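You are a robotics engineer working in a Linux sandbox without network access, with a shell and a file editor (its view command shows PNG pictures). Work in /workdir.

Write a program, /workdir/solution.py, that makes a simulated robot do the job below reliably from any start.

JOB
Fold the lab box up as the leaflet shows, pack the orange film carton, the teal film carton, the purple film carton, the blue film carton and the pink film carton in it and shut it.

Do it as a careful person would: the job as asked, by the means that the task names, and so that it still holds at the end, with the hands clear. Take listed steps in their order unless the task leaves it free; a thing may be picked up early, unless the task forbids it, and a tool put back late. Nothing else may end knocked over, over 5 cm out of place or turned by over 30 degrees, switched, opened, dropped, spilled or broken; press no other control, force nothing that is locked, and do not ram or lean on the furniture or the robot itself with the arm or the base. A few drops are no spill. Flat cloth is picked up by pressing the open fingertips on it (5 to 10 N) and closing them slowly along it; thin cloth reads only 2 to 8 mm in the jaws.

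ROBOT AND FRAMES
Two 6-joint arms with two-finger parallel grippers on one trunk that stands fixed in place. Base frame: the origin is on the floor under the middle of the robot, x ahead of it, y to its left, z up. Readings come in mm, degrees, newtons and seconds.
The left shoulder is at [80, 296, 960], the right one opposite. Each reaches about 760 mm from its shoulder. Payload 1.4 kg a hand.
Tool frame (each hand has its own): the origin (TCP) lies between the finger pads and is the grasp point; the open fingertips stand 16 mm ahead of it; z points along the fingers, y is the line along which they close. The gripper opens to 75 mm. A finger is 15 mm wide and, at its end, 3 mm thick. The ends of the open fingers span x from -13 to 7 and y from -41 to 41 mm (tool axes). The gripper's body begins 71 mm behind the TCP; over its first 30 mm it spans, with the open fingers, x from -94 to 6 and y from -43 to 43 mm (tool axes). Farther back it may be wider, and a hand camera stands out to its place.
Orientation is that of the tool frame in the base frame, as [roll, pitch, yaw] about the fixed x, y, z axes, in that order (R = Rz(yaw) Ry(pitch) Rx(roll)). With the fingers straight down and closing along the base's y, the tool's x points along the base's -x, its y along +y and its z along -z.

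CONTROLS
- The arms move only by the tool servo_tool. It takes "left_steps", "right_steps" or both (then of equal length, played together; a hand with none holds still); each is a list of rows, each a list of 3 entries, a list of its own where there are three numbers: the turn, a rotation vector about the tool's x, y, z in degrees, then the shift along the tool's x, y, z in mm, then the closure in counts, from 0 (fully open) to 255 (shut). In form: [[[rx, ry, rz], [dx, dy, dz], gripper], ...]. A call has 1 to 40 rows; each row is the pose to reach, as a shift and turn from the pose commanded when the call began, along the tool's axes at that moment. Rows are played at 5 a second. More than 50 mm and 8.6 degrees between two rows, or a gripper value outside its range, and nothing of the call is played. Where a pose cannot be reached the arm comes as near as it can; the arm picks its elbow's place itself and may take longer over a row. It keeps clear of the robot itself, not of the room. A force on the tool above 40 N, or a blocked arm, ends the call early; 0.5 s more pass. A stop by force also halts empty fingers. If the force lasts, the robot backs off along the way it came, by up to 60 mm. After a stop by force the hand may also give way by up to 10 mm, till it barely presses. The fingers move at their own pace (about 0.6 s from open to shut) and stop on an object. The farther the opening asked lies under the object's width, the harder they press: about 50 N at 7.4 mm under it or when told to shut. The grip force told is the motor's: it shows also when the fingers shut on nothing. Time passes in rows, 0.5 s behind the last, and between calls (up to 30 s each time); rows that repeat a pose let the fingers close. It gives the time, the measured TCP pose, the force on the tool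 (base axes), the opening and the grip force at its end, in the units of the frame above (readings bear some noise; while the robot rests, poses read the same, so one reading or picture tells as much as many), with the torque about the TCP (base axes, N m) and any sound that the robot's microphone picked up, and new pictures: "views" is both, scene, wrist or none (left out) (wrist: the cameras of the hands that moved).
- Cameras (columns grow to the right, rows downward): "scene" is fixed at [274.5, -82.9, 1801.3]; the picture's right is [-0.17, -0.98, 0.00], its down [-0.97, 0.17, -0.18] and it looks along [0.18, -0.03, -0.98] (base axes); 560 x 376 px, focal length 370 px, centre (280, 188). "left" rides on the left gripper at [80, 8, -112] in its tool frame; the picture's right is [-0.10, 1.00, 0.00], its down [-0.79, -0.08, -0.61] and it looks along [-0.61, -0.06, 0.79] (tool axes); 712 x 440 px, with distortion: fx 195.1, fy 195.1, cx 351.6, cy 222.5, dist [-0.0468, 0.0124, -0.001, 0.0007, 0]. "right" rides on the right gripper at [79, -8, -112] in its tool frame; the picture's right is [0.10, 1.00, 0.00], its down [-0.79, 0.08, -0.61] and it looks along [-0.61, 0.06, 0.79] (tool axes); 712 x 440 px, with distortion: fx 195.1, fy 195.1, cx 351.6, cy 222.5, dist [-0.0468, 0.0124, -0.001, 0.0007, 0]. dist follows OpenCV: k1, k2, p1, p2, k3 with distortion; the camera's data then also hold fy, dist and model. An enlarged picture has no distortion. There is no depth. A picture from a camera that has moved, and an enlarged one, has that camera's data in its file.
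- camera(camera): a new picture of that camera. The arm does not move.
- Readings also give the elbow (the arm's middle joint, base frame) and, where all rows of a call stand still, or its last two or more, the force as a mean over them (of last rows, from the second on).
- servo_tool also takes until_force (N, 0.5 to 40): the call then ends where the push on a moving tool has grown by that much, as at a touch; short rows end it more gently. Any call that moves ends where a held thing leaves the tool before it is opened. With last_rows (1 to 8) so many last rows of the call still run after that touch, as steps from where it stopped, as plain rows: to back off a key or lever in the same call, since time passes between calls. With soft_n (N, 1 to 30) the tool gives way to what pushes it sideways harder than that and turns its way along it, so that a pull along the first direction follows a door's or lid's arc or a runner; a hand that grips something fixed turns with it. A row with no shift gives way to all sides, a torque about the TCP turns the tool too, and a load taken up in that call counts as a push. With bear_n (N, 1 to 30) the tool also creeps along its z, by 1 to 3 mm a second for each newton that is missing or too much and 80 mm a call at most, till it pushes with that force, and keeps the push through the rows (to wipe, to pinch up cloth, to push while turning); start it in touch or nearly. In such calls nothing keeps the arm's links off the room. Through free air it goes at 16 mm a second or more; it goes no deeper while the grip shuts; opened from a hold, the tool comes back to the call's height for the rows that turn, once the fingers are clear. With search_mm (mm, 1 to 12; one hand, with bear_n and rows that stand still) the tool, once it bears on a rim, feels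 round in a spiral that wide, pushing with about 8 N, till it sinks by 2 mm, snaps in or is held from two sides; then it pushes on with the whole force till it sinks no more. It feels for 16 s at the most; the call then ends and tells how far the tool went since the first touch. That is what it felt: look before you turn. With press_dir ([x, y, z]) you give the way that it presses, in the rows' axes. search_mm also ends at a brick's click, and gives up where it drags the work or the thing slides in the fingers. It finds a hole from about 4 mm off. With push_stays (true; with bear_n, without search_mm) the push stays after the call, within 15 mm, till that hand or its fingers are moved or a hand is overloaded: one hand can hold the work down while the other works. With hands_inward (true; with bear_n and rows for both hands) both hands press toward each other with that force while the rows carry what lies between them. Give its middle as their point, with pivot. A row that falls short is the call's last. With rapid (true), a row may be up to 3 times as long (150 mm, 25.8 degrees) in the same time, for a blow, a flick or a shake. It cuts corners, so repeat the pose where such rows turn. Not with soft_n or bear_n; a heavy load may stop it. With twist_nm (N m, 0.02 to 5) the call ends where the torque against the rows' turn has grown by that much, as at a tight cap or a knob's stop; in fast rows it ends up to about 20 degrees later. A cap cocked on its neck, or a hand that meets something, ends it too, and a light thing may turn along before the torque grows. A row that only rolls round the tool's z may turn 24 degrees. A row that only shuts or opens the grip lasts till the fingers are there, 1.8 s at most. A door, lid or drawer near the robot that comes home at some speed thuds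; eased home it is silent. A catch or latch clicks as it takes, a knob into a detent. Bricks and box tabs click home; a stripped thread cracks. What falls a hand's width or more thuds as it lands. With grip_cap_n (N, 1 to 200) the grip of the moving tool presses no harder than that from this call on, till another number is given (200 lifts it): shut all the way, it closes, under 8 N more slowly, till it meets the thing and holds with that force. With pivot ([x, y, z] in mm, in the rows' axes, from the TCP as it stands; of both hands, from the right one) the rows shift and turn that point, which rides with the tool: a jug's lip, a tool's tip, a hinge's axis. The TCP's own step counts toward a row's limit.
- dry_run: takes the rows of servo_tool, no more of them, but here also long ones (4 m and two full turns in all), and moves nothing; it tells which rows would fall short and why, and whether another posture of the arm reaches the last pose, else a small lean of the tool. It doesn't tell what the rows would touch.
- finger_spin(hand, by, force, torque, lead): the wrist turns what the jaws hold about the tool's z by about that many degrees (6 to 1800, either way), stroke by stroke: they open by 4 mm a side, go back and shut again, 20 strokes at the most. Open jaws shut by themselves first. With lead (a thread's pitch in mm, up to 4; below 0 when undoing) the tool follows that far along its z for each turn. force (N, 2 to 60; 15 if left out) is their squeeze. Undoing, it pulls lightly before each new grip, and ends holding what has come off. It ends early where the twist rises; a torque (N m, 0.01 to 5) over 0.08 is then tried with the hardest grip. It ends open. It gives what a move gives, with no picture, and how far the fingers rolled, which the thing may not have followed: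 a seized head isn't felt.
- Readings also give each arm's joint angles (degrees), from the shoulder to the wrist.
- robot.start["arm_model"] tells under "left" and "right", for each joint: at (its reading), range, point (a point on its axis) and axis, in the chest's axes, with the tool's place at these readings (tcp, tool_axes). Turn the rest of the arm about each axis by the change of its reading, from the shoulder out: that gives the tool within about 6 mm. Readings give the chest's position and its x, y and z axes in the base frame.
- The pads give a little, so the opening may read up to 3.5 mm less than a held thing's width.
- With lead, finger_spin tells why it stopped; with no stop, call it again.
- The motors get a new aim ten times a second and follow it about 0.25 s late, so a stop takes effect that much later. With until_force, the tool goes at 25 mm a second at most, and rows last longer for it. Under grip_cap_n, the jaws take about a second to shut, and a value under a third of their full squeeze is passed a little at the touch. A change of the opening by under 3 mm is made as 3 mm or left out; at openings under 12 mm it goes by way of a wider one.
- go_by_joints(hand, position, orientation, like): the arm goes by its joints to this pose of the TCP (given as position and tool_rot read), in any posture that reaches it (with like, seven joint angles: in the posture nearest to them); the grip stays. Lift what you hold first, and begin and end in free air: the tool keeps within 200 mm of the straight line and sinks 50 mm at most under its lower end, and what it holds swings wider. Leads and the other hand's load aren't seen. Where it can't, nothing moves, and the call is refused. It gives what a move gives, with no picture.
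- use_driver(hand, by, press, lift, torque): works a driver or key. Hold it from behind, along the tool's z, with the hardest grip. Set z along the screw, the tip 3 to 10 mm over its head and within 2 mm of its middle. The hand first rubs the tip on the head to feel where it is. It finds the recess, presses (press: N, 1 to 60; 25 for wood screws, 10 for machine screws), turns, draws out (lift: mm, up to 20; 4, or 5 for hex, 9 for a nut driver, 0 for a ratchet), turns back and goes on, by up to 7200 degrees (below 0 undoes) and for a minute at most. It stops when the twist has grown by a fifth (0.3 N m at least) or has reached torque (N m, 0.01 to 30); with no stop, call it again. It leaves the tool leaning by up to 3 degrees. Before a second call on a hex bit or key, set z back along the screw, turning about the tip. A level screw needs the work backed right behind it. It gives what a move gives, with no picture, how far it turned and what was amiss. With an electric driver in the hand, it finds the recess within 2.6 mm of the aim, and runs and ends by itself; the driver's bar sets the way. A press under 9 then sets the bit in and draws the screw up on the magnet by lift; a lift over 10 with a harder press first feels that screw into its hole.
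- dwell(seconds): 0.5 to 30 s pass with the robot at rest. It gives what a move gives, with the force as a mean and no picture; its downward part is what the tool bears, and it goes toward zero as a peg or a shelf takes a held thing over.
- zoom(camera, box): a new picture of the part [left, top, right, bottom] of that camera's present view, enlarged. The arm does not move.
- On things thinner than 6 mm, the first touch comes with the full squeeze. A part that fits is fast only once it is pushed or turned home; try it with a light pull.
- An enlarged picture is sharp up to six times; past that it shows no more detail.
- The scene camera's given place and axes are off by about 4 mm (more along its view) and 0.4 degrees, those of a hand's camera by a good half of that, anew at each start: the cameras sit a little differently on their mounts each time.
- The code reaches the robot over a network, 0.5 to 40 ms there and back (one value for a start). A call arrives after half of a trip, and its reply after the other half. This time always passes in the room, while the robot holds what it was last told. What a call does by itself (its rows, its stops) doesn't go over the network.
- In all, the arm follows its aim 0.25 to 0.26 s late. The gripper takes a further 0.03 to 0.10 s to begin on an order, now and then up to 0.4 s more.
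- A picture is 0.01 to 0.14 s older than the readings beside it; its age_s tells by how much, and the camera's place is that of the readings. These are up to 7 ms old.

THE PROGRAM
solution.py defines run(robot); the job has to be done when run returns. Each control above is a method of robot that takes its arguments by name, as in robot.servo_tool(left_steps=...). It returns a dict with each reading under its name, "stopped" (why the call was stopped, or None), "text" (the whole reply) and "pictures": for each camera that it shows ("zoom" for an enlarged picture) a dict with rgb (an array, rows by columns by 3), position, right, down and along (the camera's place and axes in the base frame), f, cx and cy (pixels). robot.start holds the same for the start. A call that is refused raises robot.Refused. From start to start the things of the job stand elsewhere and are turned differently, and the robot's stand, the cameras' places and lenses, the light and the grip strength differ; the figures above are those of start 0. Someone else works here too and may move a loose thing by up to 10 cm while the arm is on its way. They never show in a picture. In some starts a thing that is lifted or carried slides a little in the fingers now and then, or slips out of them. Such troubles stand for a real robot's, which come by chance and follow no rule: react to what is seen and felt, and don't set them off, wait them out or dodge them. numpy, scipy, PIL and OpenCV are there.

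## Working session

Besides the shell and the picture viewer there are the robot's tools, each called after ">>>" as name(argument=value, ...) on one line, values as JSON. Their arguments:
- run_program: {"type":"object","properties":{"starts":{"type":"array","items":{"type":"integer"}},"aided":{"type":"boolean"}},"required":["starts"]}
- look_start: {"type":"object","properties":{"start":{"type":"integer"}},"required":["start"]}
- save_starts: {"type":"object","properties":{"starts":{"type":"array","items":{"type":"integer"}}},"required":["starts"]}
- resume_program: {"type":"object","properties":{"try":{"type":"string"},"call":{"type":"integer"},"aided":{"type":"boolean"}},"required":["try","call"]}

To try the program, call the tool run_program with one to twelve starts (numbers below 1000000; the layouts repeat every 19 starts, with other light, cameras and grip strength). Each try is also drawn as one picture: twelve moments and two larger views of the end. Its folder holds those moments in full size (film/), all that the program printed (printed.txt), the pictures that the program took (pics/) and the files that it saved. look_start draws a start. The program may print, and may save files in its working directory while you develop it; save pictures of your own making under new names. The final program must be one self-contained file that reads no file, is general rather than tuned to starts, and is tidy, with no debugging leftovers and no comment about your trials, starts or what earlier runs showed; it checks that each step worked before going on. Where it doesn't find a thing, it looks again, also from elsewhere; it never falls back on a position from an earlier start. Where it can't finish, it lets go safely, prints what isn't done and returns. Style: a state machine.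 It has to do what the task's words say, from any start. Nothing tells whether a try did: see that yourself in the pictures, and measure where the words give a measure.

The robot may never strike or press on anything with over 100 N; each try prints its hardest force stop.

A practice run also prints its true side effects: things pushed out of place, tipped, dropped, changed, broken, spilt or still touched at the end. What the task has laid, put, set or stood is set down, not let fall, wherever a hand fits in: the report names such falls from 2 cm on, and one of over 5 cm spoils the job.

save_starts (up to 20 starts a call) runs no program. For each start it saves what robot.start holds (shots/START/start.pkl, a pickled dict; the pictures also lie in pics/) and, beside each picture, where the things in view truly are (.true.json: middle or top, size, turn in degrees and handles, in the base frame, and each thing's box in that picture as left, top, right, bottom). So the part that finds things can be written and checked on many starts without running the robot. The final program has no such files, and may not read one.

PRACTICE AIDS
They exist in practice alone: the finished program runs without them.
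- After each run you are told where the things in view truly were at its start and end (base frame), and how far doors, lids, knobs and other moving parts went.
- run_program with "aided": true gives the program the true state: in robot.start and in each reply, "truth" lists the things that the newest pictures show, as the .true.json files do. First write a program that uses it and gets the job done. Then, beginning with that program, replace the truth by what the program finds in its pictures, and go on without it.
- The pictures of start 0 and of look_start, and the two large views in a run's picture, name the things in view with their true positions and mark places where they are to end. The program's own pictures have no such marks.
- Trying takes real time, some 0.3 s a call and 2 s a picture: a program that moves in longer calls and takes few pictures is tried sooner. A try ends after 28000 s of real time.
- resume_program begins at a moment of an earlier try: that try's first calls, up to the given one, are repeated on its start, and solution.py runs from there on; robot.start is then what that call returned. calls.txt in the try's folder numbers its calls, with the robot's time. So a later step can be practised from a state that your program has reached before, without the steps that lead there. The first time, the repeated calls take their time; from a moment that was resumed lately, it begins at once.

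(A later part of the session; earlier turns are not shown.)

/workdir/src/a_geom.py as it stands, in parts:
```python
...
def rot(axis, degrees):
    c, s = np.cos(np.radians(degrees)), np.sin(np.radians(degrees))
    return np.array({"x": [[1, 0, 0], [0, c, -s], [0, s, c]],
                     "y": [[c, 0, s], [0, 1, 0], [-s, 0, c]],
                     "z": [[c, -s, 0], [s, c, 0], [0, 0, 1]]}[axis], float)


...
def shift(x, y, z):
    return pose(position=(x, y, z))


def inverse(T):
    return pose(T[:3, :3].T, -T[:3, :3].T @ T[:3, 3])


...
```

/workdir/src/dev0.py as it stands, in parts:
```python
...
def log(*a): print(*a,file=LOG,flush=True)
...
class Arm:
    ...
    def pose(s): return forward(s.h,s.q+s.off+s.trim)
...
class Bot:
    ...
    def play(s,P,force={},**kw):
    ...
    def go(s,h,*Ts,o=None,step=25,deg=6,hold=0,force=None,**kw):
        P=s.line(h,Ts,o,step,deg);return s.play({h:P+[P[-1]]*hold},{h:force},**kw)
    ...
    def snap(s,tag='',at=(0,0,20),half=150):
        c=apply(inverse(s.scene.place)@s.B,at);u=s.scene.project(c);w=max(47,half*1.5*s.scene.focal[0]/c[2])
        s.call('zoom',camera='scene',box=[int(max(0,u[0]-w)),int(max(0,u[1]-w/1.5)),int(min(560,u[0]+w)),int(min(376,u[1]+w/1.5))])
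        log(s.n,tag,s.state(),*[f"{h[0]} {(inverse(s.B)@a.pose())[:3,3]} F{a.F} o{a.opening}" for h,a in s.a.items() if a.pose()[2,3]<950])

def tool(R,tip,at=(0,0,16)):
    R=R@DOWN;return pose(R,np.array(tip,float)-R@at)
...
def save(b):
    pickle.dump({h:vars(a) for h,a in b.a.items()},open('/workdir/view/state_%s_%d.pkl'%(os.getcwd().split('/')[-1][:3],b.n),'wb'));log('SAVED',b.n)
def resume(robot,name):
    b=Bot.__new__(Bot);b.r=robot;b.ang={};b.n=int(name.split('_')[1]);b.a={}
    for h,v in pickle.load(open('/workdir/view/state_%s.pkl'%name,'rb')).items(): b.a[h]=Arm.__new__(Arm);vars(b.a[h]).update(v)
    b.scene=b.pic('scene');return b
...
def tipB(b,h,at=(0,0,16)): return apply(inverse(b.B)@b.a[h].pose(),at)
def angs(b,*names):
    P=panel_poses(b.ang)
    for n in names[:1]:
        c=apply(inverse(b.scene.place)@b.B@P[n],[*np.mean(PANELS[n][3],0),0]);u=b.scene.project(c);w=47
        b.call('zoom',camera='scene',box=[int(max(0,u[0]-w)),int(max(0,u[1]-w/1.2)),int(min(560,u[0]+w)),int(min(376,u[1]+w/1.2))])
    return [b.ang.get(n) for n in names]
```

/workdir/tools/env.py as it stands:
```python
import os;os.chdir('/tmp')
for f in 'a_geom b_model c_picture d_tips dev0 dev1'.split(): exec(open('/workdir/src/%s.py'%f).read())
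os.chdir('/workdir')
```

```bash
cd /workdir && ls view start0/pics shots/8 shots/8/pics; cat shots/8/pics/*scene*.true.json | head -c 5000; cat tools/mont.py tools/s1.py
```

```text
shots/8:
pics
start.pkl

shots/8/pics:
000_left.json
000_left.png
000_left.true.json
000_right.json
000_right.png
000_right.true.json
000_scene.json
000_scene.png
000_scene.true.json

start0/pics:
000_left.json
000_left.png
000_right.json
000_right.png
000_scene.json
000_scene.png

view:
D.pkl
a.png
b.png
col.pkl
dry.pkl
layouts.pkl
rect.png
state_009_23.pkl
state_010_23.pkl
state_010_73.pkl
state_011_32.pkl
state_011_58.pkl
state_012_20.pkl
state_012_28.pkl
state_012_54.pkl
state_014_40.pkl
state_014_66.pkl
state_015_137.pkl
state_019_25.pkl
state_019_82.pkl
state_021_65.pkl
state_022_184.pkl
{"time_s": 0.0, "things": [{"name": "lab box", "centre": [332.0, 26.0, 741.0], "size": [163.0, 153.0, 3.0], "yaw": 173.0, "tilt": 0, "foot_top_z": [740.0, 743.0], "box": [217, 176, 311, 270]}, {"name": "orange film carton", "centre": [370.0, 309.0, 754.0], "size": [75.0, 28.0, 28.0], "yaw": 34.0, "tilt": 0, "foot_top_z": [740.0, 768.0], "box": [135, 154, 156, 190]}, {"name": "lab box inside", "top": [331.0, 25.0, 743.0], "size": [136.0, 116.0], "yaw": 173.0}, {"name": "teal film carton", "centre": [511.0, 356.0, 754.0], "size": [75.0, 28.0, 28.0], "yaw": -177.0, "tilt": 0, "foot_top_z": [740.0, 768.0]}, {"name": "purple film carton", "centre": [538.0, 54.0, 754.0], "size": [75.0, 28.0, 28.0], "yaw": -69.0, "tilt": 0, "foot_top_z": [740.0, 768.0], "box": [260, 123, 295, 142]}, {"name": "blue film carton", "centre": [502.0, -155.0, 758.0], "size": [58.0, 37.0, 37.0], "yaw": -170.0, "tilt": 0, "foot_top_z": [740.0, 777.0], "box": [354, 153, 374, 184]}, {"name": "pink film carton", "centre": [510.0, -221.0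, 758.0], "size": [58.0, 37.0, 37.0], "yaw": 180.0, "tilt": 0, "foot_top_z": [740.0, 777.0], "box": [382, 156, 407, 189]}, {"name": "lab box wall top", "centre": [348.0, 154.0, 741.0], "moves": "turns", "axis": [0.99, -0.13, 0.0], "pivot": [348.0, 150.0, 741.0], "now": -0.0, "shut_open": [90.0, 0.0], "box": [195, 168, 227, 232]}, {"name": "lab box front wall", "centre": [345.0, 126.0, 741.0], "moves": "turns", "axis": [0.99, -0.13, 0.0], "pivot": [342.0, 102.0, 741.0], "now": -0.0, "shut_open": [90.0, 0.0], "box": [196, 168, 247, 242]}, {"name": "lab box right front ear", "centre": [240.0, 142.0, 741.0], "handles": [[247.0, 164.0, 741.0]], "moves": "turns", "axis": [0.99, -0.13, 0.0], "pivot": [236.0, 113.0, 741.0], "now": -0.0, "shut_open": [90.0, 0.0], "box": [186, 233, 217, 262]}, {"name": "lab box inner wall", "centre": [352.0, 180.0, 741.0], "handles": [[354.0, 196.0, 741.0]], "moves": "turns", "axis": [0.99, -0.13, 0.0], "pivot": [349.0, 157.0, 741.0], "now": 0.0, "shut_open": [90.0, 0.0], "box": [176, 162, 225, 231]}, {"name": "lab box right side", "centre": [227.0, 40.0, 741.0], "moves": "turns", "axis": [0.13, 0.99, 0.0], "pivot": [251.0, 37.0, 741.0], "now": -0.0, "shut_open": [90.0, 0.0], "box": [208, 243, 281, 290]}, {"name": "lab box left front ear", "centre": [449.0, 115.0, 741.0], "handles": [[443.0, 138.0, 741.0]], "moves": "turns", "axis": [0.99, -0.13, 0.0], "pivot": [446.0, 85.0, 741.0], "now": -0.0, "shut_open": [90.0, 0.0], "box": [225, 152, 257, 175]}, {"name": "lab box lid flap", "centre": [295.0, -258.0, 741.0], "handles": [[293.0, -271.0, 741.0]], "moves": "turns", "axis": [-0.99, 0.13, 0.0], "pivot": [297.0, -239.0, 741.0], "now": 0.0, "shut_open": [90.0, 0.0], "box": [370, 238, 408, 303]}, {"name": "lab box left side", "centre": [436.0, 13.0, 741.0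], "moves": "turns", "axis": [-0.13, -0.99, 0.0], "pivot": [413.0, 16.0, 741.0], "now": -0.0, "shut_open": [90.0, 0.0], "box": [249, 158, 318, 200]}, {"name": "lab box back wall", "centre": [319.0, -73.0, 741.0], "moves": "turns", "axis": [-0.99, 0.13, 0.0], "pivot": [322.0, -49.0, 741.0], "now": -0.0, "shut_open": [90.0, 0.0], "box": [283, 201, 332, 279]}]}import sys
from PIL import Image, ImageDraw
def mont(files,out,cols=2,scale=1.0,label=True):
    ims=[Image.open(f).convert('RGB') for f in files]
    ims=[i.resize((int(i.width*scale),int(i.height*scale)),Image.LANCZOS) for i in ims]
    w=max(i.width for i in ims);h=max(i.height for i in ims)
    rows=(len(ims)+cols-1)//cols
    M=Image.new('RGB',(w*cols,h*rows))
    d=ImageDraw.Draw(M)
    for k,i in enumerate(ims):
        M.paste(i,((k%cols)*w,(k//cols)*h))
        if label: d.text(((k%cols)*w+3,(k//cols)*h+3),'/'.join(files[k].split('/')[-3:]),fill=(255,255,0))
    M.save(out)
if __name__=='__main__':
    mont(sys.argv[4:],sys.argv[1],int(sys.argv[2]),float(sys.argv[3]))
exec(open('/workdir/tools/env.py').read())
B=pose(rot('z',-7),[332,26,740])
for s,h,g in ((1,'left','right'),(-1,'left','right')):
  for Y in (40,):
    L=[]
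    for lean,a,F in ((0,0,(-6,0,-3)),(25,0,(-9,0,-3)),(25,20,(-10,0,4)),(30,60,(-7,0,3)),(35,90,(-8,0,0)),(35,110,(-8,0,-3))):
        r=np.radians(a);T=B@tool(rot('y',s*5)@rot('x',-lean)@rot('z',-90),[s*(84.5+47*np.cos(r)),Y,35*np.sin(r)]);U=loaded(h,T,np.array(F)*[s,1,1]);L.append(spheres(h,U,0))
        print(a,joints_for(h,T)[1].round(),joints_for(h,U)[1].round(),bodygap(L[-1]).round(),(U-T)[:3,3])
    L=np.array(L);res=[]
    for X in (-20,10):
      for yaw in range(-90,160,30):
        for lx in (0,20,35,50):
          for ly in (-40,-20,0,20,40):
            T=B@tool(rot('x',lx)@rot('y',ly)@rot('z',yaw),[s*X,Y-15,3]);U=loaded(g,T,(0,0,-25));m=min(joints_for(g,T)[1],joints_for(g,U)[1])
            if m<6: continue
            a=spheres(g,U,0);c=spheres(g,T,0)
            if min(bodygap(a),bodygap(c))>10 and lowgap(c)>30: res.append((round(min(gap(L,a),gap(L,c))),X,yaw,lx,ly,round(m),round(lowgap(c))))
    for X in (-20,10): print(s,[r for r in sorted(res)[::-1] if r[1]==X][:7])
```

View /workdir/start0/pics/000_scene.png

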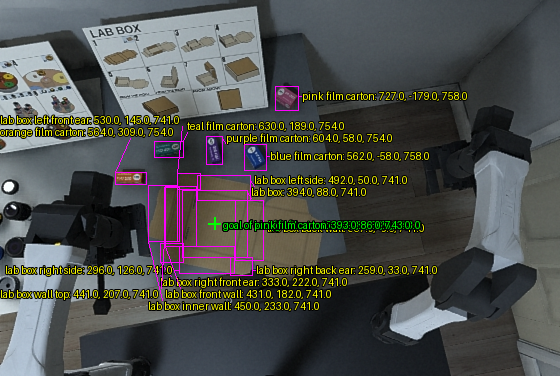

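```bash
cd /workdir && ls runs/002_start0/pics runs/003_start1/pics runs/004_start0/pics runs/004_start16/pics | head -120; cat src/e1.py src/e2.py | head -60
```

```text
runs/002_start0/pics:
000_left.json
000_left.png
000_right.json
000_right.png
000_scene.json
000_scene.png
001_zoom.json
001_zoom.png
002_zoom.json
002_zoom.png
003_zoom.json
003_zoom.png
004_zoom.json
004_zoom.png
005_zoom.json
005_zoom.png
006_zoom.json
006_zoom.png
007_zoom.json
007_zoom.png

runs/003_start1/pics:
000_left.json
000_left.png
000_right.json
000_right.png
000_scene.json
000_scene.png
002_zoom.json
002_zoom.png
003_zoom.json
003_zoom.png
004_zoom.json
004_zoom.png
005_zoom.json
005_zoom.png
006_zoom.json
006_zoom.png
007_zoom.json
007_zoom.png
008_left.json
008_left.png
010_left.json
010_left.png
011_left.json
011_left.png
012_left.json
012_left.png
013_left.json
013_left.png
015_left.json
015_left.png
016_left.json
016_left.png
018_left.json
018_left.png
019_left.json
019_left.png
021_left.json
021_left.png
022_left.json
022_left.png
024_left.json
024_left.png
025_left.json
025_left.png
028_right.json
028_right.png
029_right.json
029_right.png
031_right.json
031_right.png
032_right.json
032_right.png
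033_right.json
033_right.png
034_right.json
034_right.png
036_right.json
036_right.png
037_right.json
037_right.png
039_right.json
039_right.png
040_right.json
040_right.png
042_right.json
042_right.png
043_right.json
043_right.png
044_right.json
044_right.png

runs/004_start0/pics:
000_left.json
000_left.png
000_right.json
000_right.png
000_scene.json
000_scene.png

runs/004_start16/pics:
000_left.json
000_left.png
000_right.json
000_right.png
000_scene.json
000_scene.png
def run(robot):
    print(os.getcwd(),os.listdir('.'),os.cpu_count())
    t0=time.time()
    b=Bot(robot)
    r=b.move({'left':pose(DOWN,[300,450,1000]),'right':pose(DOWN,[300,-450,1000])})
    print(r['text'])
    Z=[]
    p=robot.start['pictures']['scene']
    def proj(X):
        d=np.array(X)-p['position'];return np.array([d@p['right'],d@p['down']])/(d@p['along'])*p['f']+[p['cx'],p['cy']]
    bx=[t for t in robot.start['truth'] if t['name']=='lab box'][0]
    B=pose(rot('z',bx['yaw']-180),bx['centre'])
    for X in (-70,70):
        for Y in (110,-60,-220):
            u=proj((B@[X,Y,0,1])[:3]); Z.append(robot.zoom(camera='scene',box=[int(u[0]-56),int(u[1]-38),int(u[0]+56),int(u[1]+38)]))
    print(Z[-1].keys(), len(Z[-1].get('truth',[])))
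    print('real',time.time()-t0)
    for h,sg in (('left',1),('right',-1)):
        for (X,Y,H,yaw,tx,ty) in [(0,0,200,0,0,0),(0,0,120,0,0,0),(0,0,60,0,0,0),(100,0,100,0,0,0),(100,100*sg,100,0,0,0),(0,80*sg,100,-60*sg,0,0),(0,80*sg,100,60*sg,0,0),(0,100*sg,100,90*sg,0,0),(0,50*sg,100,0,-30*sg,0),(0,50*sg,100,0,30*sg,0),(60,0,100,0,0,-30),(60,0,100,0,0,20),(0,0,200,0,0,0)]:
            T=B@pose(rot('x',tx)@rot('y',ty)@rot('z',yaw)@DOWN,[X,Y,H])
            r=b.move({h:T},hold=2,views='wrist')
        print(r['text'])
        b.move({h:pose(DOWN,[300,450*sg,1000])})
        print('real',time.time()-t0)
    pickle.dump((b.log,Z,robot.start),open('log.pkl','wb'))
import pickle
def reading(r,h): return pose(Rotation.from_euler('xyz',r[h+'_tool_rot'],degrees=True).as_matrix(),r[h+'_position'])
def run(robot):
    cmd={};L=[]
    for h in HANDS:
        T=pose(DOWN,[330,220*SIDE[h],860])
        r=robot.go_by_joints(hand=h,position=T[:3,3].tolist(),orientation=[180,0,180]);cmd[h]=T
    print(r['text'][-300:])
    q0={h:joints_for(h,cmd[h])[0] for h in HANDS}
    def go(qs,n=1,hold=0,tag=''):
        a={}
        for h in HANDS:
            T=forward(h,qs[h]);rows=[inverse(cmd[h])@blend(cmd[h],T,(k+1)/n) for k in range(n)];rows+=[rows[-1]]*hold
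            a[h+'_steps']=[[turn_of(D[:3,:3]).tolist(),D[:3,3].tolist(),255] for D in rows];cmd[h]=T
        r=robot.servo_tool(**a);L.append((tag,dict(qs),r))
    for d in list(np.arange(0,3.1,.2))+list(np.arange(3,-3.1,-.2))+list(np.arange(-3,0.1,.2)):
        go({h:q0[h]+d*np.array([1,1,-1,1.5,1.5,1.5]) for h in HANDS},tag='ramp')
    rng=np.random.default_rng(0)
    for k in range(40):
        d=rng.uniform(-3,3,6)
        go({h:q0[h]+d for h in HANDS},n=[3,10][k%2],tag='rand')
        if k%4<2: go({h:q0[h]+d for h in HANDS},n=5,tag='hold')
    pickle.dump(L,open('log.pkl','wb'))
```

```bash
cd /workdir && python3 tools/mont.py view/a.png 3 0.8 runs/002_start0/pics/00[1-6]_zoom.png; ls pics | head
```

```text
(no output)
```

View /workdir/view/a.png

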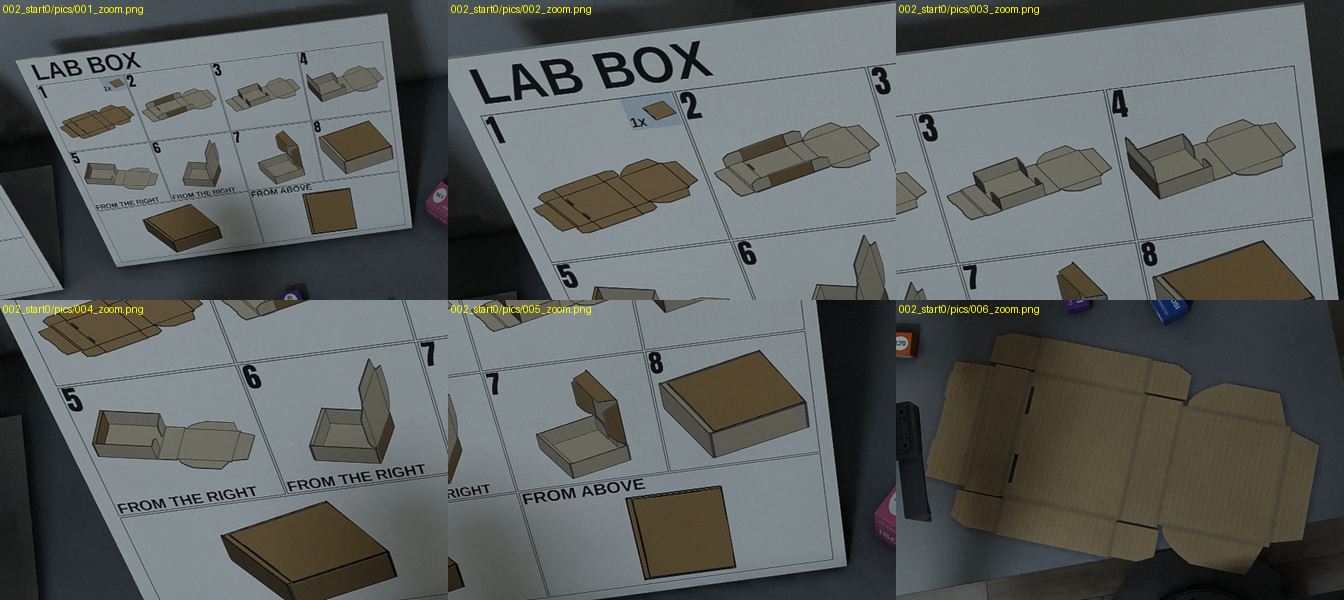

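```bash
cd /workdir && cat > src/e14.py <<'E'
def run(robot):
    b=resume(robot,'012_20');B=b.B
    h='left';a=b.a[h];Y=0
    for s,name in ((1,'far side'),(-1,'near side')):
        ang=lambda:angs(b,name)[0]
        R=rot('z',-90);B=b.B
        def P(phi,o,X=68,z=3): return B@tool(rot('y',-s*phi)@R,[s*X,Y,z],(0,-s*(o/2+1.5),16))
        def rep(t):
            T=inverse(B)@a.pose();log(t,ang(),np.degrees(np.arcsin(s*T[2,1])).round(1),a.opening,b.last['left_grip_force'],tipB(b,h,(0,-s*(a.opening/2+1.5),16)),b.tb['centre'],b.tb['yaw'],b.tb['tilt'],a.F)
        b.go(h,P(-3,68,z=80),P(-3,68,z=12),o=68);a.at=(0,-s*22,16)
        b.go(h,P(-3,68,z=1),step=3);b.go(h,a.goal,force=np.array([0,0,-26]),hold=5)
        z=tipB(b,h,(0,-s*35,16));log('in',z,tipB(b,h,(0,s*35,16)));z=z[2]
        F=np.array([0,0,-26.])
        for w in np.arange(64.8,45,-3.2):
            b.play({h:[(P(-3,w,z=z),w,F)]*2});rep('touch %.1f'%w)
            if b.last['left_grip_force']>9: break
        F=B[:3,:3]@np.array([-s*7,0,-26.]);c=w;w=a.opening
        b.play({h:[(P(-3,w,z=z),c,F)]*6});rep('pinch');a.at=(0,-s*30,16)
        p0=-3
        for phi in (2,6,10,14,18,22,26,30,35,40,45)[:11 if s>0 else 9]:
            o=a.opening
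            b.play({h:[(P(x,o,z=z),c,F) for x in np.linspace(p0,phi,7)[1:]]});p0=phi;rep(phi)
            if phi>5 and b.ang[name]<4: return
        o=a.opening;F=np.array([0,0,-6.])
        b.play({h:[(P(phi,o,z=z),a.open,np.array([0,0,-26.]))]*5+[(P(phi,x,z=z),x,F) for x in np.linspace(o,66,5)[1:]]});rep('open')
        b.go(h,P(0,66,z=z+8),P(-8,66,X=77,z=z+8));rep('free');save(b)
        B=b.B;b.go(h,P(-8,50,X=77,z=z+8),o=50,hold=2);a.at=(0,0,16);b.go(h,P(-8,50,X=77,z=z+4),hold=1)
        for o in (42,36,28,20,12,6,0):
            b.play({h:[(P(-8,max(o,3),X=77,z=z+o/12),o,np.array([0,0,-3.]))]*3});rep('close %d'%o)
        for top in (10,20):
            p0=-5
            for phi in range(0,top+1,5):
                b.play({h:[(P(x,3,X=78.5,z=z+1),0,np.array([0,0,-3.])) for x in np.linspace(p0,phi,4)[1:]]});p0=phi;rep(phi)
            b.go(h,P(top-20,3,X=78.5,z=z+3));rep('back');b.go(h,a.goal,o=40,hold=3);rep('open')
            if top==10: b.go(h,a.goal,o=0,hold=3)
        b.go(h,shift(0,0,80)@a.goal);b.snap();save(b)
E
./mk e14
```

```text
(no output)
```

>>> resume_program(try="012_start8", call=20, aided=true)

```text
start 8: the program ran to its end; ended at 93 s after 85 calls; force stops 0; side effects: none; picture: runs/026_start8/film.png
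truly, at the start (base frame, mm): lab box middle [332.0, 26.0, 741.0], turned 173.0 degrees; orange film carton middle [370.0, 309.0, 754.0], turned 34.0 degrees; lab box inside top [331.0, 25.0, 743.0], turned 173.0 degrees; teal film carton middle [511.0, 356.0, 754.0], turned -177.0 degrees; purple film carton middle [538.0, 54.0, 754.0], turned -69.0 degrees; blue film carton middle [502.0, -155.0, 758.0], turned -170.0 degrees; pink film carton middle [510.0, -221.0, 758.0], turned 180.0 degrees; lab box wall top middle [348.0, 154.0, 741.0], turned to -0.0 degrees (shut 90.0, open 0.0); lab box front wall middle [345.0, 126.0, 741.0], turned to -0.0 degrees (shut 90.0, open 0.0); lab box right front ear middle [240.0, 142.0, 741.0], turned to -0.0 degrees (shut 90.0, open 0.0); lab box inner wall middle [352.0, 180.0, 741.0], turned to 0.0 degrees (shut 90.0, open 0.0); lab box right side middle [227.0, 40.0, 741.0], turned to -0.0 degrees (shut 90.0, open 0.0); lab box left front ear middle [449.0, 115.0, 741.0], turned to -0.0 degrees (shut 90.0, open 0.0); lab box lid flap middle [295.0, -258.0, 741.0], turned to 0.0 degrees (shut 90.0, open 0.0); lab box left side middle [436.0, 13.0, 741.0], turned to -0.0 degrees (shut 90.0, open 0.0); lab box back wall middle [319.0, -73.0, 741.0], turned to -0.0 degrees (shut 90.0, open 0.0)
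truly, at the end (base frame, mm): lab box middle [263.0, 26.0, 742.0], turned 178.0 degrees; orange film carton middle [370.0, 309.0, 754.0], turned 34.0 degrees; lab box inside top [263.0, 24.0, 743.0], turned 178.0 degrees; teal film carton middle [511.0, 356.0, 754.0], turned -177.0 degrees; purple film carton middle [538.0, 54.0, 754.0], turned -69.0 degrees; blue film carton middle [502.0, -155.0, 758.0], turned -170.0 degrees; pink film carton middle [510.0, -221.0, 758.0], turned 180.0 degrees; lab box right side middle [158.0, 29.0, 742.0], turned to 0.0 degrees (shut 90.0, open 0.0); lab box back wall middle [260.0, -75.0, 741.0], turned to -0.0 degrees (shut 90.0, open 0.0); lab box front wall middle [267.0, 126.0, 742.0], turned to -0.0 degrees (shut 90.0, open 0.0); lab box right back ear middle [154.0, -71.0, 742.0], turned to 0.1 degrees (shut 90.0, open 0.0); lab box right front ear middle [162.0, 132.0, 742.0], turned to -0.0 degrees (shut 90.0, open 0.0); lab box left side middle [369.0, 22.0, 744.0], turned to 6.1 degrees (shut 90.0, open 0.0); lab box wall top middle [268.0, 154.0, 741.0], turned to -0.0 degrees (shut 90.0, open 0.0); lab box lid flap middle [253.0, -261.0, 742.0], turned to 0.0 degrees (shut 90.0, open 0.0); lab box left lid wing middle [352.0, -177.0, 742.0], turned to 0.5 degrees (shut 90.0, open 0.0)
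truly, parts that move: lab box wall top turns from 90 (shut) to 0 (open) degrees: -0 at the start, -0 to -0 on the way, -0 at the end; lab box front wall turns from 90 (shut) to 0 (open) degrees: -0 at the start, -0 to 0.3 on the way, -0 at the end; lab box right front ear turns from 90 (shut) to 0 (open) degrees: -0 at the start, -0 to -0 on the way, -0 at the end; lab box inner wall turns from 90 (shut) to 0 (open) degrees: 0 at the start, 0 to 0 on the way, -0 at the end; lab box right side turns from 90 (shut) to 0 (open) degrees: -0 at the start, -0 to -0 on the way, 0 at the end; lab box left front ear turns from 90 (shut) to 0 (open) degrees: -0 at the start, -0 to 0.1 on the way, 0.1 at the end; lab box lid flap turns from 90 (shut) to 0 (open) degrees: 0 at the start, 0 to 0 on the way, 0 at the end; lab box left side turns from 90 (shut) to 0 (open) degrees: -0 at the start, -0 to 24.1 on the way, 6.1 at the end
```

```bash
cd /workdir && cat > lg <<'E'
#!/bin/bash
cd /workdir; n=$(ls runs | tail -1 | cut -c1-3); for d in runs/${1:-$n}_*; do echo "== $d"; cat $d/log.txt; done
E
chmod +x lg; ./lg
```

```text
== runs/026_start8
in [67.6 -2.4  0.1] [137.6  -2.8  -3. ]
touch 64.8 0.0 -2.6 64.9 0.1 [69.1 -0.5  1.1] [332.0, 26.0, 741.0] 173.0 0 [ 2.7 -2.7 24. ]
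touch 61.6 0.0 -2.9 61.9 1.0 [66.2 -2.5  0. ] [333.0, 26.0, 741.0] 173.0 0 [ 0.7  0.5 28.8]
touch 58.4 0.0 -2.3 59.1 0.4 [69.5  0.6  1.2] [333.0, 26.0, 741.0] 172.0 0 [ 1.4 -3.4 24.1]
touch 55.2 0.1 -2.7 56.8 10.3 [65.5 -1.9 -0.3] [334.0, 26.0, 741.0] 173.0 0 [ 0.4 -1.5 27.4]
pinch -0.0 -3.7 56.8 9.6 [63.2 -1.4 -0.2] [334.0, 26.0, 741.0] 173.0 0 [ 2.1 -0.2 26.8]
2 5.7 1.0 56.6 8.7 [62.4 -0.6  0.5] [334.0, 26.0, 741.0] 172.0 0 [ 8.8 -2.5 24.3]
6 10.2 4.5 56.4 7.4 [61.2  0.2  0.2] [334.0, 26.0, 741.0] 172.0 0 [ 7.9 -1.7 24.1]
10 15.2 8.6 55.9 6.2 [61.6 -0.3  0.2] [333.0, 27.0, 741.0] 172.0 0 [ 9.  -1.6 23.4]
14 19.5 12.2 55.7 4.1 [61.   0.1 -0.3] [333.0, 27.0, 741.0] 172.0 0 [ 8.6 -1.8 25.1]
18 24.1 16.2 55.2 2.2 [60.8  0.3 -0.5] [333.0, 27.0, 741.0] 172.0 0 [ 8.9 -2.  23.3]
22 6.5 20.1 53.6 0.1 [60.3  0.6 -0.6] [333.0, 27.0, 741.0] 172.0 0 [ 8.  -2.1 24.1]
26 6.5 23.9 53.6 0.0 [59.9  1.1 -1. ] [333.0, 27.0, 741.0] 172.0 0 [ 8.2 -2.6 24.7]
30 6.5 27.9 53.6 0.0 [59.5  1.1 -1.3] [333.0, 27.0, 741.0] 172.0 0 [ 8.6 -1.8 24.6]
35 6.5 32.6 53.4 0.0 [58.8  1.5 -2.4] [333.0, 27.0, 741.0] 172.0 0 [ 7.9 -1.7 24.5]
40 6.5 37.6 53.4 0.0 [58.4  2.1 -3.5] [333.0, 27.0, 741.0] 172.0 0 [ 8.3 -1.  24.5]
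45 6.5 42.5 53.1 0.0 [57.6  3.2 -5.9] [333.0, 27.0, 741.0] 172.0 0 [ 6.  -1.3 28.8]
open 6.5 45.0 66.0 0.1 [68.8  0.6  4.3] [332.0, 27.0, 741.0] 172.0 0 [-2.3  1.5  4.3]
!!! limit left [ 38.9  80.1  25.6  81.8  83.9 -60.4] 0.8194908698198287
free 6.5 -6.9 66.2 0.1 [80.4  0.6 12.9] [334.0, 26.0, 742.0] 172.0 0 [-1.2  1.4  0.6]
SAVED 60
close 42 6.5 -6.5 42.3 0.1 [85.2 -0.4  7.1] [334.0, 26.0, 742.0] 172.0 0 [ 5.9 -3.   3.2]
close 36 6.2 -5.9 35.6 1.1 [90.1 -0.6  6.2] [332.0, 26.0, 742.0] 172.0 0 [ 7.6 -4.3  3.2]
close 28 2.2 -6.0 27.6 1.3 [97.5 -0.3  5.3] [324.0, 28.0, 743.0] 171.0 1 [ 7.4 -4.9  3.4]
close 20 2.0 -5.7 19.8 0.6 [105.2  -2.8   4.8] [318.0, 29.0, 744.0] 172.0 2 [ 7.8 -4.4  3.6]
close 12 2.0 -5.4 12.0 1.2 [113.3  -2.1   4.8] [310.0, 29.0, 744.0] 172.0 2 [ 7.4 -4.   3.7]
close 6 2.0 -6.0 6.2 1.2 [118.6  -2.7   4.8] [301.0, 30.0, 744.0] 173.0 2 [ 7.1 -4.6  3.2]
close 0 2.1 -6.1 0.0 42.7 [123.7  -1.4   4.3] [298.0, 29.0, 744.0] 173.0 2 [ 2.  -0.3  5.1]
0 2.1 0.5 0.0 43.0 [125.5  -1.8   4.5] [291.0, 27.0, 744.0] 175.0 2 [ 5.1 -3.7  3.7]
5 2.1 5.6 0.0 42.8 [125.2  -1.4   4.5] [291.0, 27.0, 744.0] 175.0 2 [ 3.2 -3.8  3.5]
10 2.1 10.3 0.0 42.8 [125.3  -1.5   4.6] [291.0, 27.0, 744.0] 175.0 2 [ 3.3 -2.5  3.5]
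back 5.7 -8.6 0.0 42.9 [128.6   0.6   5.8] [292.0, 26.0, 742.0] 174.0 0 [-6.5  5.8  1. ]
open 6.0 -9.3 40.0 0.1 [125.6  -4.7  10.1] [271.0, 26.0, 742.0] 177.0 0 [-2.   2.3  1. ]
0 6.0 -0.4 0.0 46.1 [141.2  -3.1   1.8] [271.0, 26.0, 742.0] 177.0 0 [ 4.8 -2.7  2.2]
5 6.0 4.6 0.0 45.8 [140.8  -2.8   1.7] [271.0, 26.0, 742.0] 177.0 0 [ 2.6 -3.5  2.1]
10 6.0 9.6 0.0 46.3 [140.7  -2.7   1.8] [271.0, 26.0, 742.0] 177.0 0 [ 3.  -2.4  3.4]
15 6.0 14.5 0.0 46.4 [140.6  -2.4   1.9] [271.0, 26.0, 742.0] 177.0 0 [ 2.7 -3.   2.6]
20 6.0 19.7 0.0 46.2 [140.4  -2.4   1.9] [271.0, 26.0, 742.0] 177.0 0 [ 2.7 -2.5  2.1]
back 6.0 2.4 0.0 46.3 [151.5  -7.6   7.3] [271.0, 26.0, 742.0] 177.0 0 [-4.3  3.8  1.2]
open 5.9 0.4 40.0 0.1 [128.7  -7.2   6.4] [266.0, 25.0, 742.0] 178.0 0 [-3.   3.4  0.9]
103  ([263.0, 26.0, 742.0], 178.0, 0, {'far side': 6.1}) l [154.8  -6.5  98.5] F[ 0.3  0.  -1.6] o40.0 r [  64.9 -275.6  161.7] F[3.8 0.2 0.1] o75.0
SAVED 103
STOP stopped in row 10 (left hand): the arm was blocked (arm near the robot's body); the commanded pose is now the measured one
TEXT left hand out of reach, approached as far as the arm can: row 10 (row 10: the arm would meet the robot's body; short by 16.0 mm and 0.0 degrees)
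TEXT stops so far: 1
TEXT stopped in row 10 (left hand): the arm was blocked (arm near the robot's body); the commanded pose is now the measured one
105 SHORT ([263.0, 26.0, 742.0], 178.0, 0, {'far side': 6.1}) l [-28.6  -0.6  98.3] F[-1.5  3.5  0.3] o68.1 r [  65.1 -275.6  161.5] F[0.  0.1 0. ] o75.0
```

```bash
cd /workdir && for n in 021 022 023 024; do ./lg $n | cut -c1-150 | head -24; done; cat src/e12.py
```

```text
== runs/021_start8
TRY 8
in [57.4 -2.5  1.5] [135.3  -3.2  -1.5]
pinch 66.2 10.1 0.3
0 4.6 0.9 66.0 [58.5 -3.3  2.7] [334.0, 26.0, 741.0] 0 [ 3.5 -2.2 16.5] [0.19, 0.74, -0.11]
4 9.9 4.5 65.8 [57.9 -3.4  2.5] [334.0, 26.0, 741.0] 0 [ 3.6 -3.4 16.8] [0.21, 0.78, -0.02]
8 0.0 8.4 52.7 [58.5 -1.8  2.5] [335.0, 26.0, 741.0] 0 [ 1.4 -2.1 16.2] [0.18, 0.42, 0.01]
12 0.0 12.1 33.6 [59.7 -1.5  2.7] [336.0, 26.0, 741.0] 0 [-0.1 -2.  15.2] [-0.01, 0.33, -0.05]
16 0.0 16.4 14.0 [59.8 -1.7  2.8] [338.0, 26.0, 741.0] 0 [ 0.3 -1.8 15.1] [0.01, 0.16, -0.04]
open 0.1
0.1
0.1
44  ([337.0, 25.0, 742.0], 172.0, 0, {}) l [90.5 -0.5 40.1] F[ 1.4 -0.6 -2.8] o75.0 r [  20.  -276.6  161.7] F[3.6 1.1 0.2] o75.0
TRY 12
in [57.3 -2.4  1.6] [135.2  -2.6  -1.5]
pinch 66.2 8.8 0.2
0 4.8 1.0 66.2 [59.  -3.6  2.6] [339.0, 25.0, 741.0] 0 [ 3.  -3.5 17.4] [0.17, 0.71, -0.05]
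4 0.1 5.5 59.1 [64.1 -3.9  2.7] [338.0, 25.0, 741.0] 0 [ 2.9 -1.5 15.6] [0.19, 0.45, -0.01]
8 0.1 8.8 40.2 [65.  -3.2  2.6] [339.0, 25.0, 741.0] 0 [ 0.5 -1.5 16.1] [0.11, 0.32, -0.02]
12 0.1 12.9 21.2 [64.8 -3.3  2.7] [341.0, 25.0, 741.0] 0 [ 1.1 -1.7 15. ] [0.1, 0.2, -0.04]
open 0.1
0.1
0.1
65  ([340.0, 25.0, 742.0], 172.0, 0, {}) l [92.1 -2.8 45.4] F[ 0.1  0.9 -1.9] o75.0 r [  17.  -277.   161.7] F[ 3.2  0.3 -0.5] o75.0
== runs/022_start8
TRY ('far front ear', 'far side') 15
[101.7 125.6   0.1]
5 [1.5, 0.0] [ 0.8 -0.2  2.7] [ 0.8  5.  -2.7]
10 [5.6, 0.0] [ 0.9 -0.5  7.1] [ 0.9  5.3 -2.7]
15 [11.8, 0.0] [ 0.8 -1.8 13.5] [ 1.7  3.9 -2. ]
released [0.0, 0.0]
10 s [0.0, 0.0]
TRY ('far front ear', 'far side') 25
[ 99.4 126.    0.1]
5 [3.6, 0.0] [ 0.5 -0.7  5. ] [ 5.3  2.9 -2.8]
10 [5.6, 0.0] [ 0.5 -1.1  7. ] [ 1.2  5.2 -2.1]
15 [11.7, 0.0] [ 0.5 -1.8 13.4] [ 1.4  4.8 -3. ]
20 [16.3, 0.0] [ 0.5 -2.7 18.1] [ 0.   5.  -2.1]
25 [20.9, 0.0] [ 0.6 -4.3 22.4] [ 0.9  5.5 -1.8]
released [3.4, 0.0]
10 s [3.4, 0.0]
TRY ('far front ear', 'far side') 40
push 30 [5.8, 0.0] [ 0.2  0.7 -2.7]
released [0.3, 0.0]
10 s [0.3, 0.0]
push 45 [3.0, 0.0] [ 0.1  1.3 -2.8]
released [-0.0, 0.0]
10 s [-0.0, 0.0]
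== runs/023_start8
in [56.1 -2.3  0.7] [134.1  -2.   -2.3]
pinch -0.0 -3.2 68.3 11.6 [51.2 -1.7  0.6] [333.0, 26.0, 741.0] 173.0 0 [ 5.3 -0.8 23.8] [0.13, 0.2, 0.02]
2 4.1 -0.2 66.9 15.5 [51.  -1.5  0.6] [327.0, 27.0, 741.0] 172.0 0 [ 8.4 -1.1 24.8] [0.1, 0.62, -0.14]
6 9.1 3.3 66.7 13.8 [50.4 -1.1  0.4] [327.0, 27.0, 741.0] 172.0 0 [ 9.8 -3.  24.2] [0.14, 0.78, -0.11]
10 14.9 7.2 66.2 10.9 [49.7 -0.7  0.2] [327.0, 27.0, 741.0] 172.0 0 [10.3 -3.3 24. ] [0.16, 0.82, -0.07]
15 2.8 8.1 17.2 0.2 [51.4  1.  -0. ] [322.0, 27.0, 741.0] 172.0 0 [ 3.5 -2.9 26.7] [0.03, 0.12, -0.04]
== runs/024_start8
in [70.2 -2.2  0.7] [138.1  -2.3  -2.4]
touch 0.1 -2.8 54.7 23.4 [70.8 -1.4  1.2] [333.0, 26.0, 741.0] 173.0 0 [ 0.6 -1.9 24.7] [0.25, 0.54, 0.03]
pinch -0.0 -3.8 54.7 17.6 [64.  -1.6 -0.7] [333.0, 26.0, 741.0] 173.0 0 [ 6.6 -0.3 27. ] [0.05, 0.5, -0.13]
2 5.6 1.0 54.5 16.6 [64.9 -1.7  0.1] [332.0, 26.0, 741.0] 173.0 0 [ 8.  -2.3 24.3] [0.11, 0.64, -0.09]
6 10.2 4.8 54.3 16.0 [63.7 -1.1  0.2] [332.0, 26.0, 741.0] 173.0 0 [ 8.1 -1.9 24.1] [0.15, 0.6, -0.1]
10 14.4 8.3 54.1 14.1 [63.3 -1.6  0.1] [332.0, 27.0, 741.0] 173.0 0 [ 7.6 -1.7 23.2] [0.1, 0.65, -0.13]
15 0.2 13.2 47.1 0.0 [67.9 -0.5 -0.3] [329.0, 26.0, 741.0] 173.0 0 [ 7.4 -1.8 23.5] [0.11, 0.4, -0.07]
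def run(robot):
    b=resume(robot,'014_40');B=b.B
    h='left';at=(0,-3,16);R=rot('x',-10)
    for names,X,H,L,N,tops in ((('far front ear','far side'),102,73.2,59.3,4,(15,25,40)),(('front','rim','inner'),0,76.5,100.3,6,(15,25,45))):
      for top in tops:
        B=b.B;log('TRY',names,top)
        b.go(h,B@tool(R,[X,H+L+14,50],at),B@tool(R,[X,H+L+14,12],at),o=0)
        b.go(h,B@tool(R,[X,H+L+10,-2],at),step=3,force=np.array([0,0,-3]),hold=1)
        z0=tipB(b,h,at)[2]
        if b.ang[names[0]]>3: break
        b.go(h,B@tool(R,[X,H+L-3,z0],at),step=2,force=B[:3,:3]@[0,-N,-3],hold=5);p=tipB(b,h,at);c=p-[0,L,0];log(p)
        for a1 in range(5,top+1,5):
            P=[]
            for a in np.radians(np.linspace(a1-5,a1,4)[1:]):
                u=np.array([0,np.cos(a),np.sin(a)]);t=np.array([0,-u[2],u[1]]);P.append((B@tool(R,c+L*u,at),0,B[:3,:3]@(-N*u*max(0,1-a*a/1.)+t*min(1,a*4)*N/3)))
            b.play({h:P});log(a1,angs(b,*names),tipB(b,h,at)-p,b.a[h].F)
        b.go(h,b.a[h].goal,hold=3)
        b.go(h,B@shift(0,40,0)@inverse(B)@b.a[h].goal,step=5);log('released',angs(b,*names));b.call('dwell',seconds=10);log('10 s',angs(b,*names))
      if b.ang[names[0]]<3: continue
      r=L-12;c=np.array([X,c[1]+2,z0]);a0=0
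      for top in (30,45,60,75,90,90,105,120)[:8 if X else 4]:
        pt=lambda a:B@tool(R,c+r*np.array([0,np.cos(np.radians(a)),np.sin(np.radians(a))])+[0,12*max(0,np.cos(np.radians(a))),0],at)
        b.go(h,*[pt(a) for a in np.arange(a0,top+1,5)],hold=1);log('push',top,angs(b,*names),b.a[h].F)
        a0=max(0,top-55);b.go(h,*[pt(a) for a in np.arange(top,a0-1,-5)]);log('released',angs(b,*names));b.call('dwell',seconds=10);log('10 s',angs(b,*names))
      b.go(h,shift(0,20,60)@b.a[h].goal)
    b.call('dwell',seconds=30);b.snap();save(b)
```

```bash
cd /workdir && cat > src/e14.py <<'E'
def run(robot):
    b=resume(robot,'012_20');B=b.B
    h='left';a=b.a[h];Y=0
    for s,name in ((1,'far side'),(-1,'near side')):
        ang=lambda:angs(b,name)[0]
        R=rot('z',-90);B=b.B;X0=68
        def P(phi,o,X=None,z=3): return B@tool(rot('y',-s*phi)@R,[s*(X or X0),Y,z],(0,-s*(o/2+1.5),16))
        def rep(t):
            T=inverse(B)@a.pose();log(t,ang(),np.degrees(np.arcsin(s*T[2,1])).round(1),a.opening,b.last['left_grip_force'],tipB(b,h,(0,-s*(a.opening/2+1.5),16)),b.tb['centre'],b.tb['yaw'],b.tb['tilt'],a.F)
        D=np.array([0,0,-26.]);F=B[:3,:3]@np.array([-s*7,0,-26.])
        def land(o):
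            b.go(h,P(-3,o,z=12),o=o);a.at=(0,-s*22,16)
            b.go(h,P(-3,o,z=1),step=3);b.go(h,a.goal,force=D,hold=5)
            z=tipB(b,h,(0,-s*(o/2+1.5),16));log('in',z,tipB(b,h,(0,s*(o/2+1.5),16)));return z[2]
        def release(phi,z):
            o=a.opening
            b.play({h:[(P(phi,o,z=z),a.open,D)]*5+[(P(phi,x,z=z),x,D/4) for x in np.linspace(o,74,5)[1:]]},grip_cap_n=200)
            b.go(h,P(phi,74,z=z+12),P(0,74,z=z+12));rep('free')
        b.go(h,P(-3,68,z=80),o=68);z=land(68)
        for c in np.arange(64.8,45,-3.2):
            b.play({h:[(P(-3,c,z=z),c,D)]*2})
            if a.opening-c>1.2: break
        rep('touch %.1f'%c);w=a.opening;e=w-c
        if not 2.6<e<3.6:
            c2=w-3.1-(3.1-e)*.25;b.play({h:[(P(-3,w,z=z),max(c,c2)+3.3,D)]*3+[(P(-3,w,z=z),c2,D)]*3});c=c2;rep('again %.1f'%c)
        b.play({h:[(P(-3,w,z=z),c,F)]*6});rep('pinch');a.at=(0,-s*30,16)
        p0=-3
        for phi in (2,10,18,22):
            o=a.opening
            b.play({h:[(P(x,o,z=z),c,F) for x in np.arange(p0+1,phi+1)]});p0=phi;rep(phi)
            if phi>5 and b.ang[name]<4: return
        release(phi,z);B=b.B;X0+=w-67;z=land(74)
        b.play({h:[(P(-3,66,z=z),0,D)]*6},grip_cap_n=12);rep('cap');a.at=(0,-s*30,16);p0=-3
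        for phi in (5,15,25,35,45)[:5 if s>0 else 4]:
            o=a.opening
            b.play({h:[(P(x,o-1,z=z),0,F) for x in np.linspace(p0,phi,6)[1:]]});p0=phi;rep(phi)
        release(phi,z);save(b)
        if b.ang[name]<30: return
        B=b.B;b.go(h,P(-5,50,X=74,z=z+8),o=50,hold=2);a.at=(0,0,16);b.go(h,P(-5,50,X=74,z=z+4),hold=1)
        for o in (36,28,20,12,0):
            b.play({h:[(P(-5,max(o,3),X=75,z=z+o/12),o,np.array([0,0,-3.]))]*3});rep('close %d'%o)
        for top in (10,20):
            p0=-5
            for phi in range(0,top+1,10):
                b.play({h:[(P(x,3,X=77,z=z+1),0,np.array([0,0,-3.])) for x in np.linspace(p0,phi,6)[1:]]});p0=phi;rep(phi)
            b.go(h,P(top-15,3,X=77,z=z+3));rep('back');b.go(h,a.goal,o=40,hold=3);rep('open')
            if top==10: b.go(h,a.goal,o=0,hold=3)
        b.go(h,shift(0,0,80)@a.goal);b.snap();save(b)
E
./mk e14
```

```text
(no output)
```

>>> resume_program(try="012_start8", call=20, aided=true)

```text
start 8: the program ran to its end; ended at 69 s after 42 calls; force stops 0; side effects: lab box left side is still touched; picture: runs/027_start8/film.png
truly, at the start (base frame, mm): lab box middle [332.0, 26.0, 741.0], turned 173.0 degrees; orange film carton middle [370.0, 309.0, 754.0], turned 34.0 degrees; lab box inside top [331.0, 25.0, 743.0], turned 173.0 degrees; teal film carton middle [511.0, 356.0, 754.0], turned -177.0 degrees; purple film carton middle [538.0, 54.0, 754.0], turned -69.0 degrees; blue film carton middle [502.0, -155.0, 758.0], turned -170.0 degrees; pink film carton middle [510.0, -221.0, 758.0], turned 180.0 degrees; lab box wall top middle [348.0, 154.0, 741.0], turned to -0.0 degrees (shut 90.0, open 0.0); lab box front wall middle [345.0, 126.0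, 741.0], turned to -0.0 degrees (shut 90.0, open 0.0); lab box right front ear middle [240.0, 142.0, 741.0], turned to -0.0 degrees (shut 90.0, open 0.0); lab box inner wall middle [352.0, 180.0, 741.0], turned to 0.0 degrees (shut 90.0, open 0.0); lab box right side middle [227.0, 40.0, 741.0], turned to -0.0 degrees (shut 90.0, open 0.0); lab box left front ear middle [449.0, 115.0, 741.0], turned to -0.0 degrees (shut 90.0, open 0.0); lab box lid flap middle [295.0, -258.0, 741.0], turned to 0.0 degrees (shut 90.0, open 0.0); lab box left side middle [436.0, 13.0, 741.0], turned to -0.0 degrees (shut 90.0, open 0.0); lab box back wall middle [319.0, -73.0, 741.0], turned to -0.0 degrees (shut 90.0, open 0.0)
truly, at the end (base frame, mm): lab box middle [287.0, 27.0, 754.0], turned 173.0 degrees; orange film carton middle [370.0, 309.0, 754.0], turned 34.0 degrees; lab box inside top [287.0, 25.0, 755.0], turned 173.0 degrees; teal film carton middle [511.0, 356.0, 754.0], turned -177.0 degrees; purple film carton middle [538.0, 54.0, 754.0], turned -69.0 degrees; blue film carton middle [502.0, -155.0, 758.0], turned -170.0 degrees; pink film carton middle [510.0, -221.0, 758.0], turned 180.0 degrees; lab box left side middle [391.0, 14.0, 742.0], turned to 8.7 degrees (shut 90.0, open 0.0); lab box left back ear middle [379.0, -85.0, 742.0], turned to 0.9 degrees (shut 90.0, open 0.0); lab box left front ear middle [404.0, 116.0, 742.0], turned to 1.0 degrees (shut 90.0, open 0.0); lab box front wall middle [300.0, 127.0, 755.0], turned to 1.5 degrees (shut 90.0, open 0.0); lab box back wall middle [276.0, -73.0, 755.0], turned to 2.2 degrees (shut 90.0, open 0.0); lab box lid flap middle [255.0, -258.0, 763.0], turned to 0.0 degrees (shut 90.0, open 0.0); lab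 box wall top middle [303.0, 154.0, 755.0], turned to 0.0 degrees (shut 90.0, open 0.0); lab box lid middle [265.0, -168.0, 759.0], turned to 0.6 degrees (shut 90.0, open 0.0); lab box left lid wing middle [358.0, -182.0, 745.0], turned to 1.6 degrees (shut 90.0, open 0.0)
truly, parts that move: lab box wall top turns from 90 (shut) to 0 (open) degrees: -0 at the start, -0 to -0 on the way, 0 at the end; lab box front wall turns from 90 (shut) to 0 (open) degrees: -0 at the start, -0 to 1.5 on the way, 1.5 at the end; lab box right front ear turns from 90 (shut) to 0 (open) degrees: -0 at the start, -0 to -0 on the way, -0 at the end; lab box inner wall turns from 90 (shut) to 0 (open) degrees: 0 at the start, 0 to 0 on the way, -0 at the end; lab box right side turns from 90 (shut) to 0 (open) degrees: -0 at the start, -0 to -0 on the way, -0 at the end; lab box left front ear turns from 90 (shut) to 0 (open) degrees: -0 at the start, -0 to 1 on the way, 1 at the end; lab box lid flap turns from 90 (shut) to 0 (open) degrees: 0 at the start, 0 to 0 on the way, 0 at the end; lab box left side turns from 90 (shut) to 0 (open) degrees: -0 at the start, -0 to 54.7 on the way, 8.7 at the end
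```

```bash
cd /workdir && ./lg
```

```text
== runs/027_start8
in [67.8 -1.5  0.8] [138.8  -1.9  -2.4]
touch 55.2 0.5 -2.4 56.4 3.5 [67.9 -2.6  1.4] [333.0, 26.0, 741.0] 173.0 0 [ 2.7 -1.8 24.5]
again 52.8 0.5 -2.9 55.9 15.7 [69.8 -0.3  1. ] [333.0, 26.0, 741.0] 173.0 0 [-1.5  0.5 26.6]
pinch 0.8 -3.4 55.9 15.3 [64.3 -1.2  0.4] [333.0, 26.0, 741.0] 173.0 0 [ 3.1  1.2 23.7]
2 6.4 1.3 55.7 13.7 [63.4 -0.7  0.1] [333.0, 26.0, 741.0] 173.0 0 [ 9.  -1.8 24. ]
10 15.2 8.4 55.2 11.0 [61.6  1.3  0. ] [333.0, 26.0, 741.0] 172.0 0 [ 8.8 -2.2 24.3]
18 24.5 16.1 54.5 7.4 [60.8  2.1 -0.6] [333.0, 26.0, 741.0] 172.0 0 [ 9.1 -1.7 23. ]
22 29.2 20.0 54.3 4.9 [60.3  1.2 -0.7] [333.0, 27.0, 741.0] 172.0 0 [ 9.8 -2.3 24.2]
free 9.5 0.7 74.3 0.0 [71.9  1.  16.1] [332.0, 26.0, 742.0] 172.0 0 [-7.   5.9  0.9]
in [58.3 -0.6  0.6] [135.2  -0.3  -2.5]
cap 9.8 -1.9 66.9 10.2 [57.7 -1.   1.2] [334.0, 26.0, 741.0] 172.0 0 [ 2.1 -2.8 24.6]
5 19.8 4.1 63.7 9.5 [52.6 -1.   0.5] [333.0, 26.0, 741.0] 172.0 0 [ 9.2 -1.6 24.4]
15 31.5 13.7 59.3 12.4 [55.3 -0.9 -0.2] [330.0, 27.0, 741.0] 172.0 0 [ 9.  -1.1 24.3]
25 38.3 22.8 52.0 9.3 [62.1 -0.  -0.6] [319.0, 27.0, 741.0] 171.0 0 [ 7.6 -1.4 23.6]
35 45.2 32.5 46.7 7.5 [67.2  0.2 -0.8] [316.0, 27.0, 741.0] 171.0 0 [ 9.2 -1.3 23.6]
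45 54.7 43.5 44.2 7.2 [68.5  1.9 -5.3] [316.0, 27.0, 741.0] 171.0 0 [ 7.1 -0.5 27.3]
STOP stopped in row 3 (left hand): the held thing left the tool; the commanded pose is now the measured one
TEXT stopped in row 3 (left hand): the held thing left the tool; the commanded pose is now the measured one
62 SHORT ([287.0, 27.0, 754.0], 173.0, 9, {'far wing': 1.6, 'front': 1.5, 'back': 2.2, 'far side': 8.7, 'far back ear': 0.9, 'far front ear': 1.0}) l [96.2 -0.7 17.9] F[-1.5  0.6  2.7] o0.0 r [  64.8 -273.   162. ] F[-0.8  0.4 -1.1] o75.0
```

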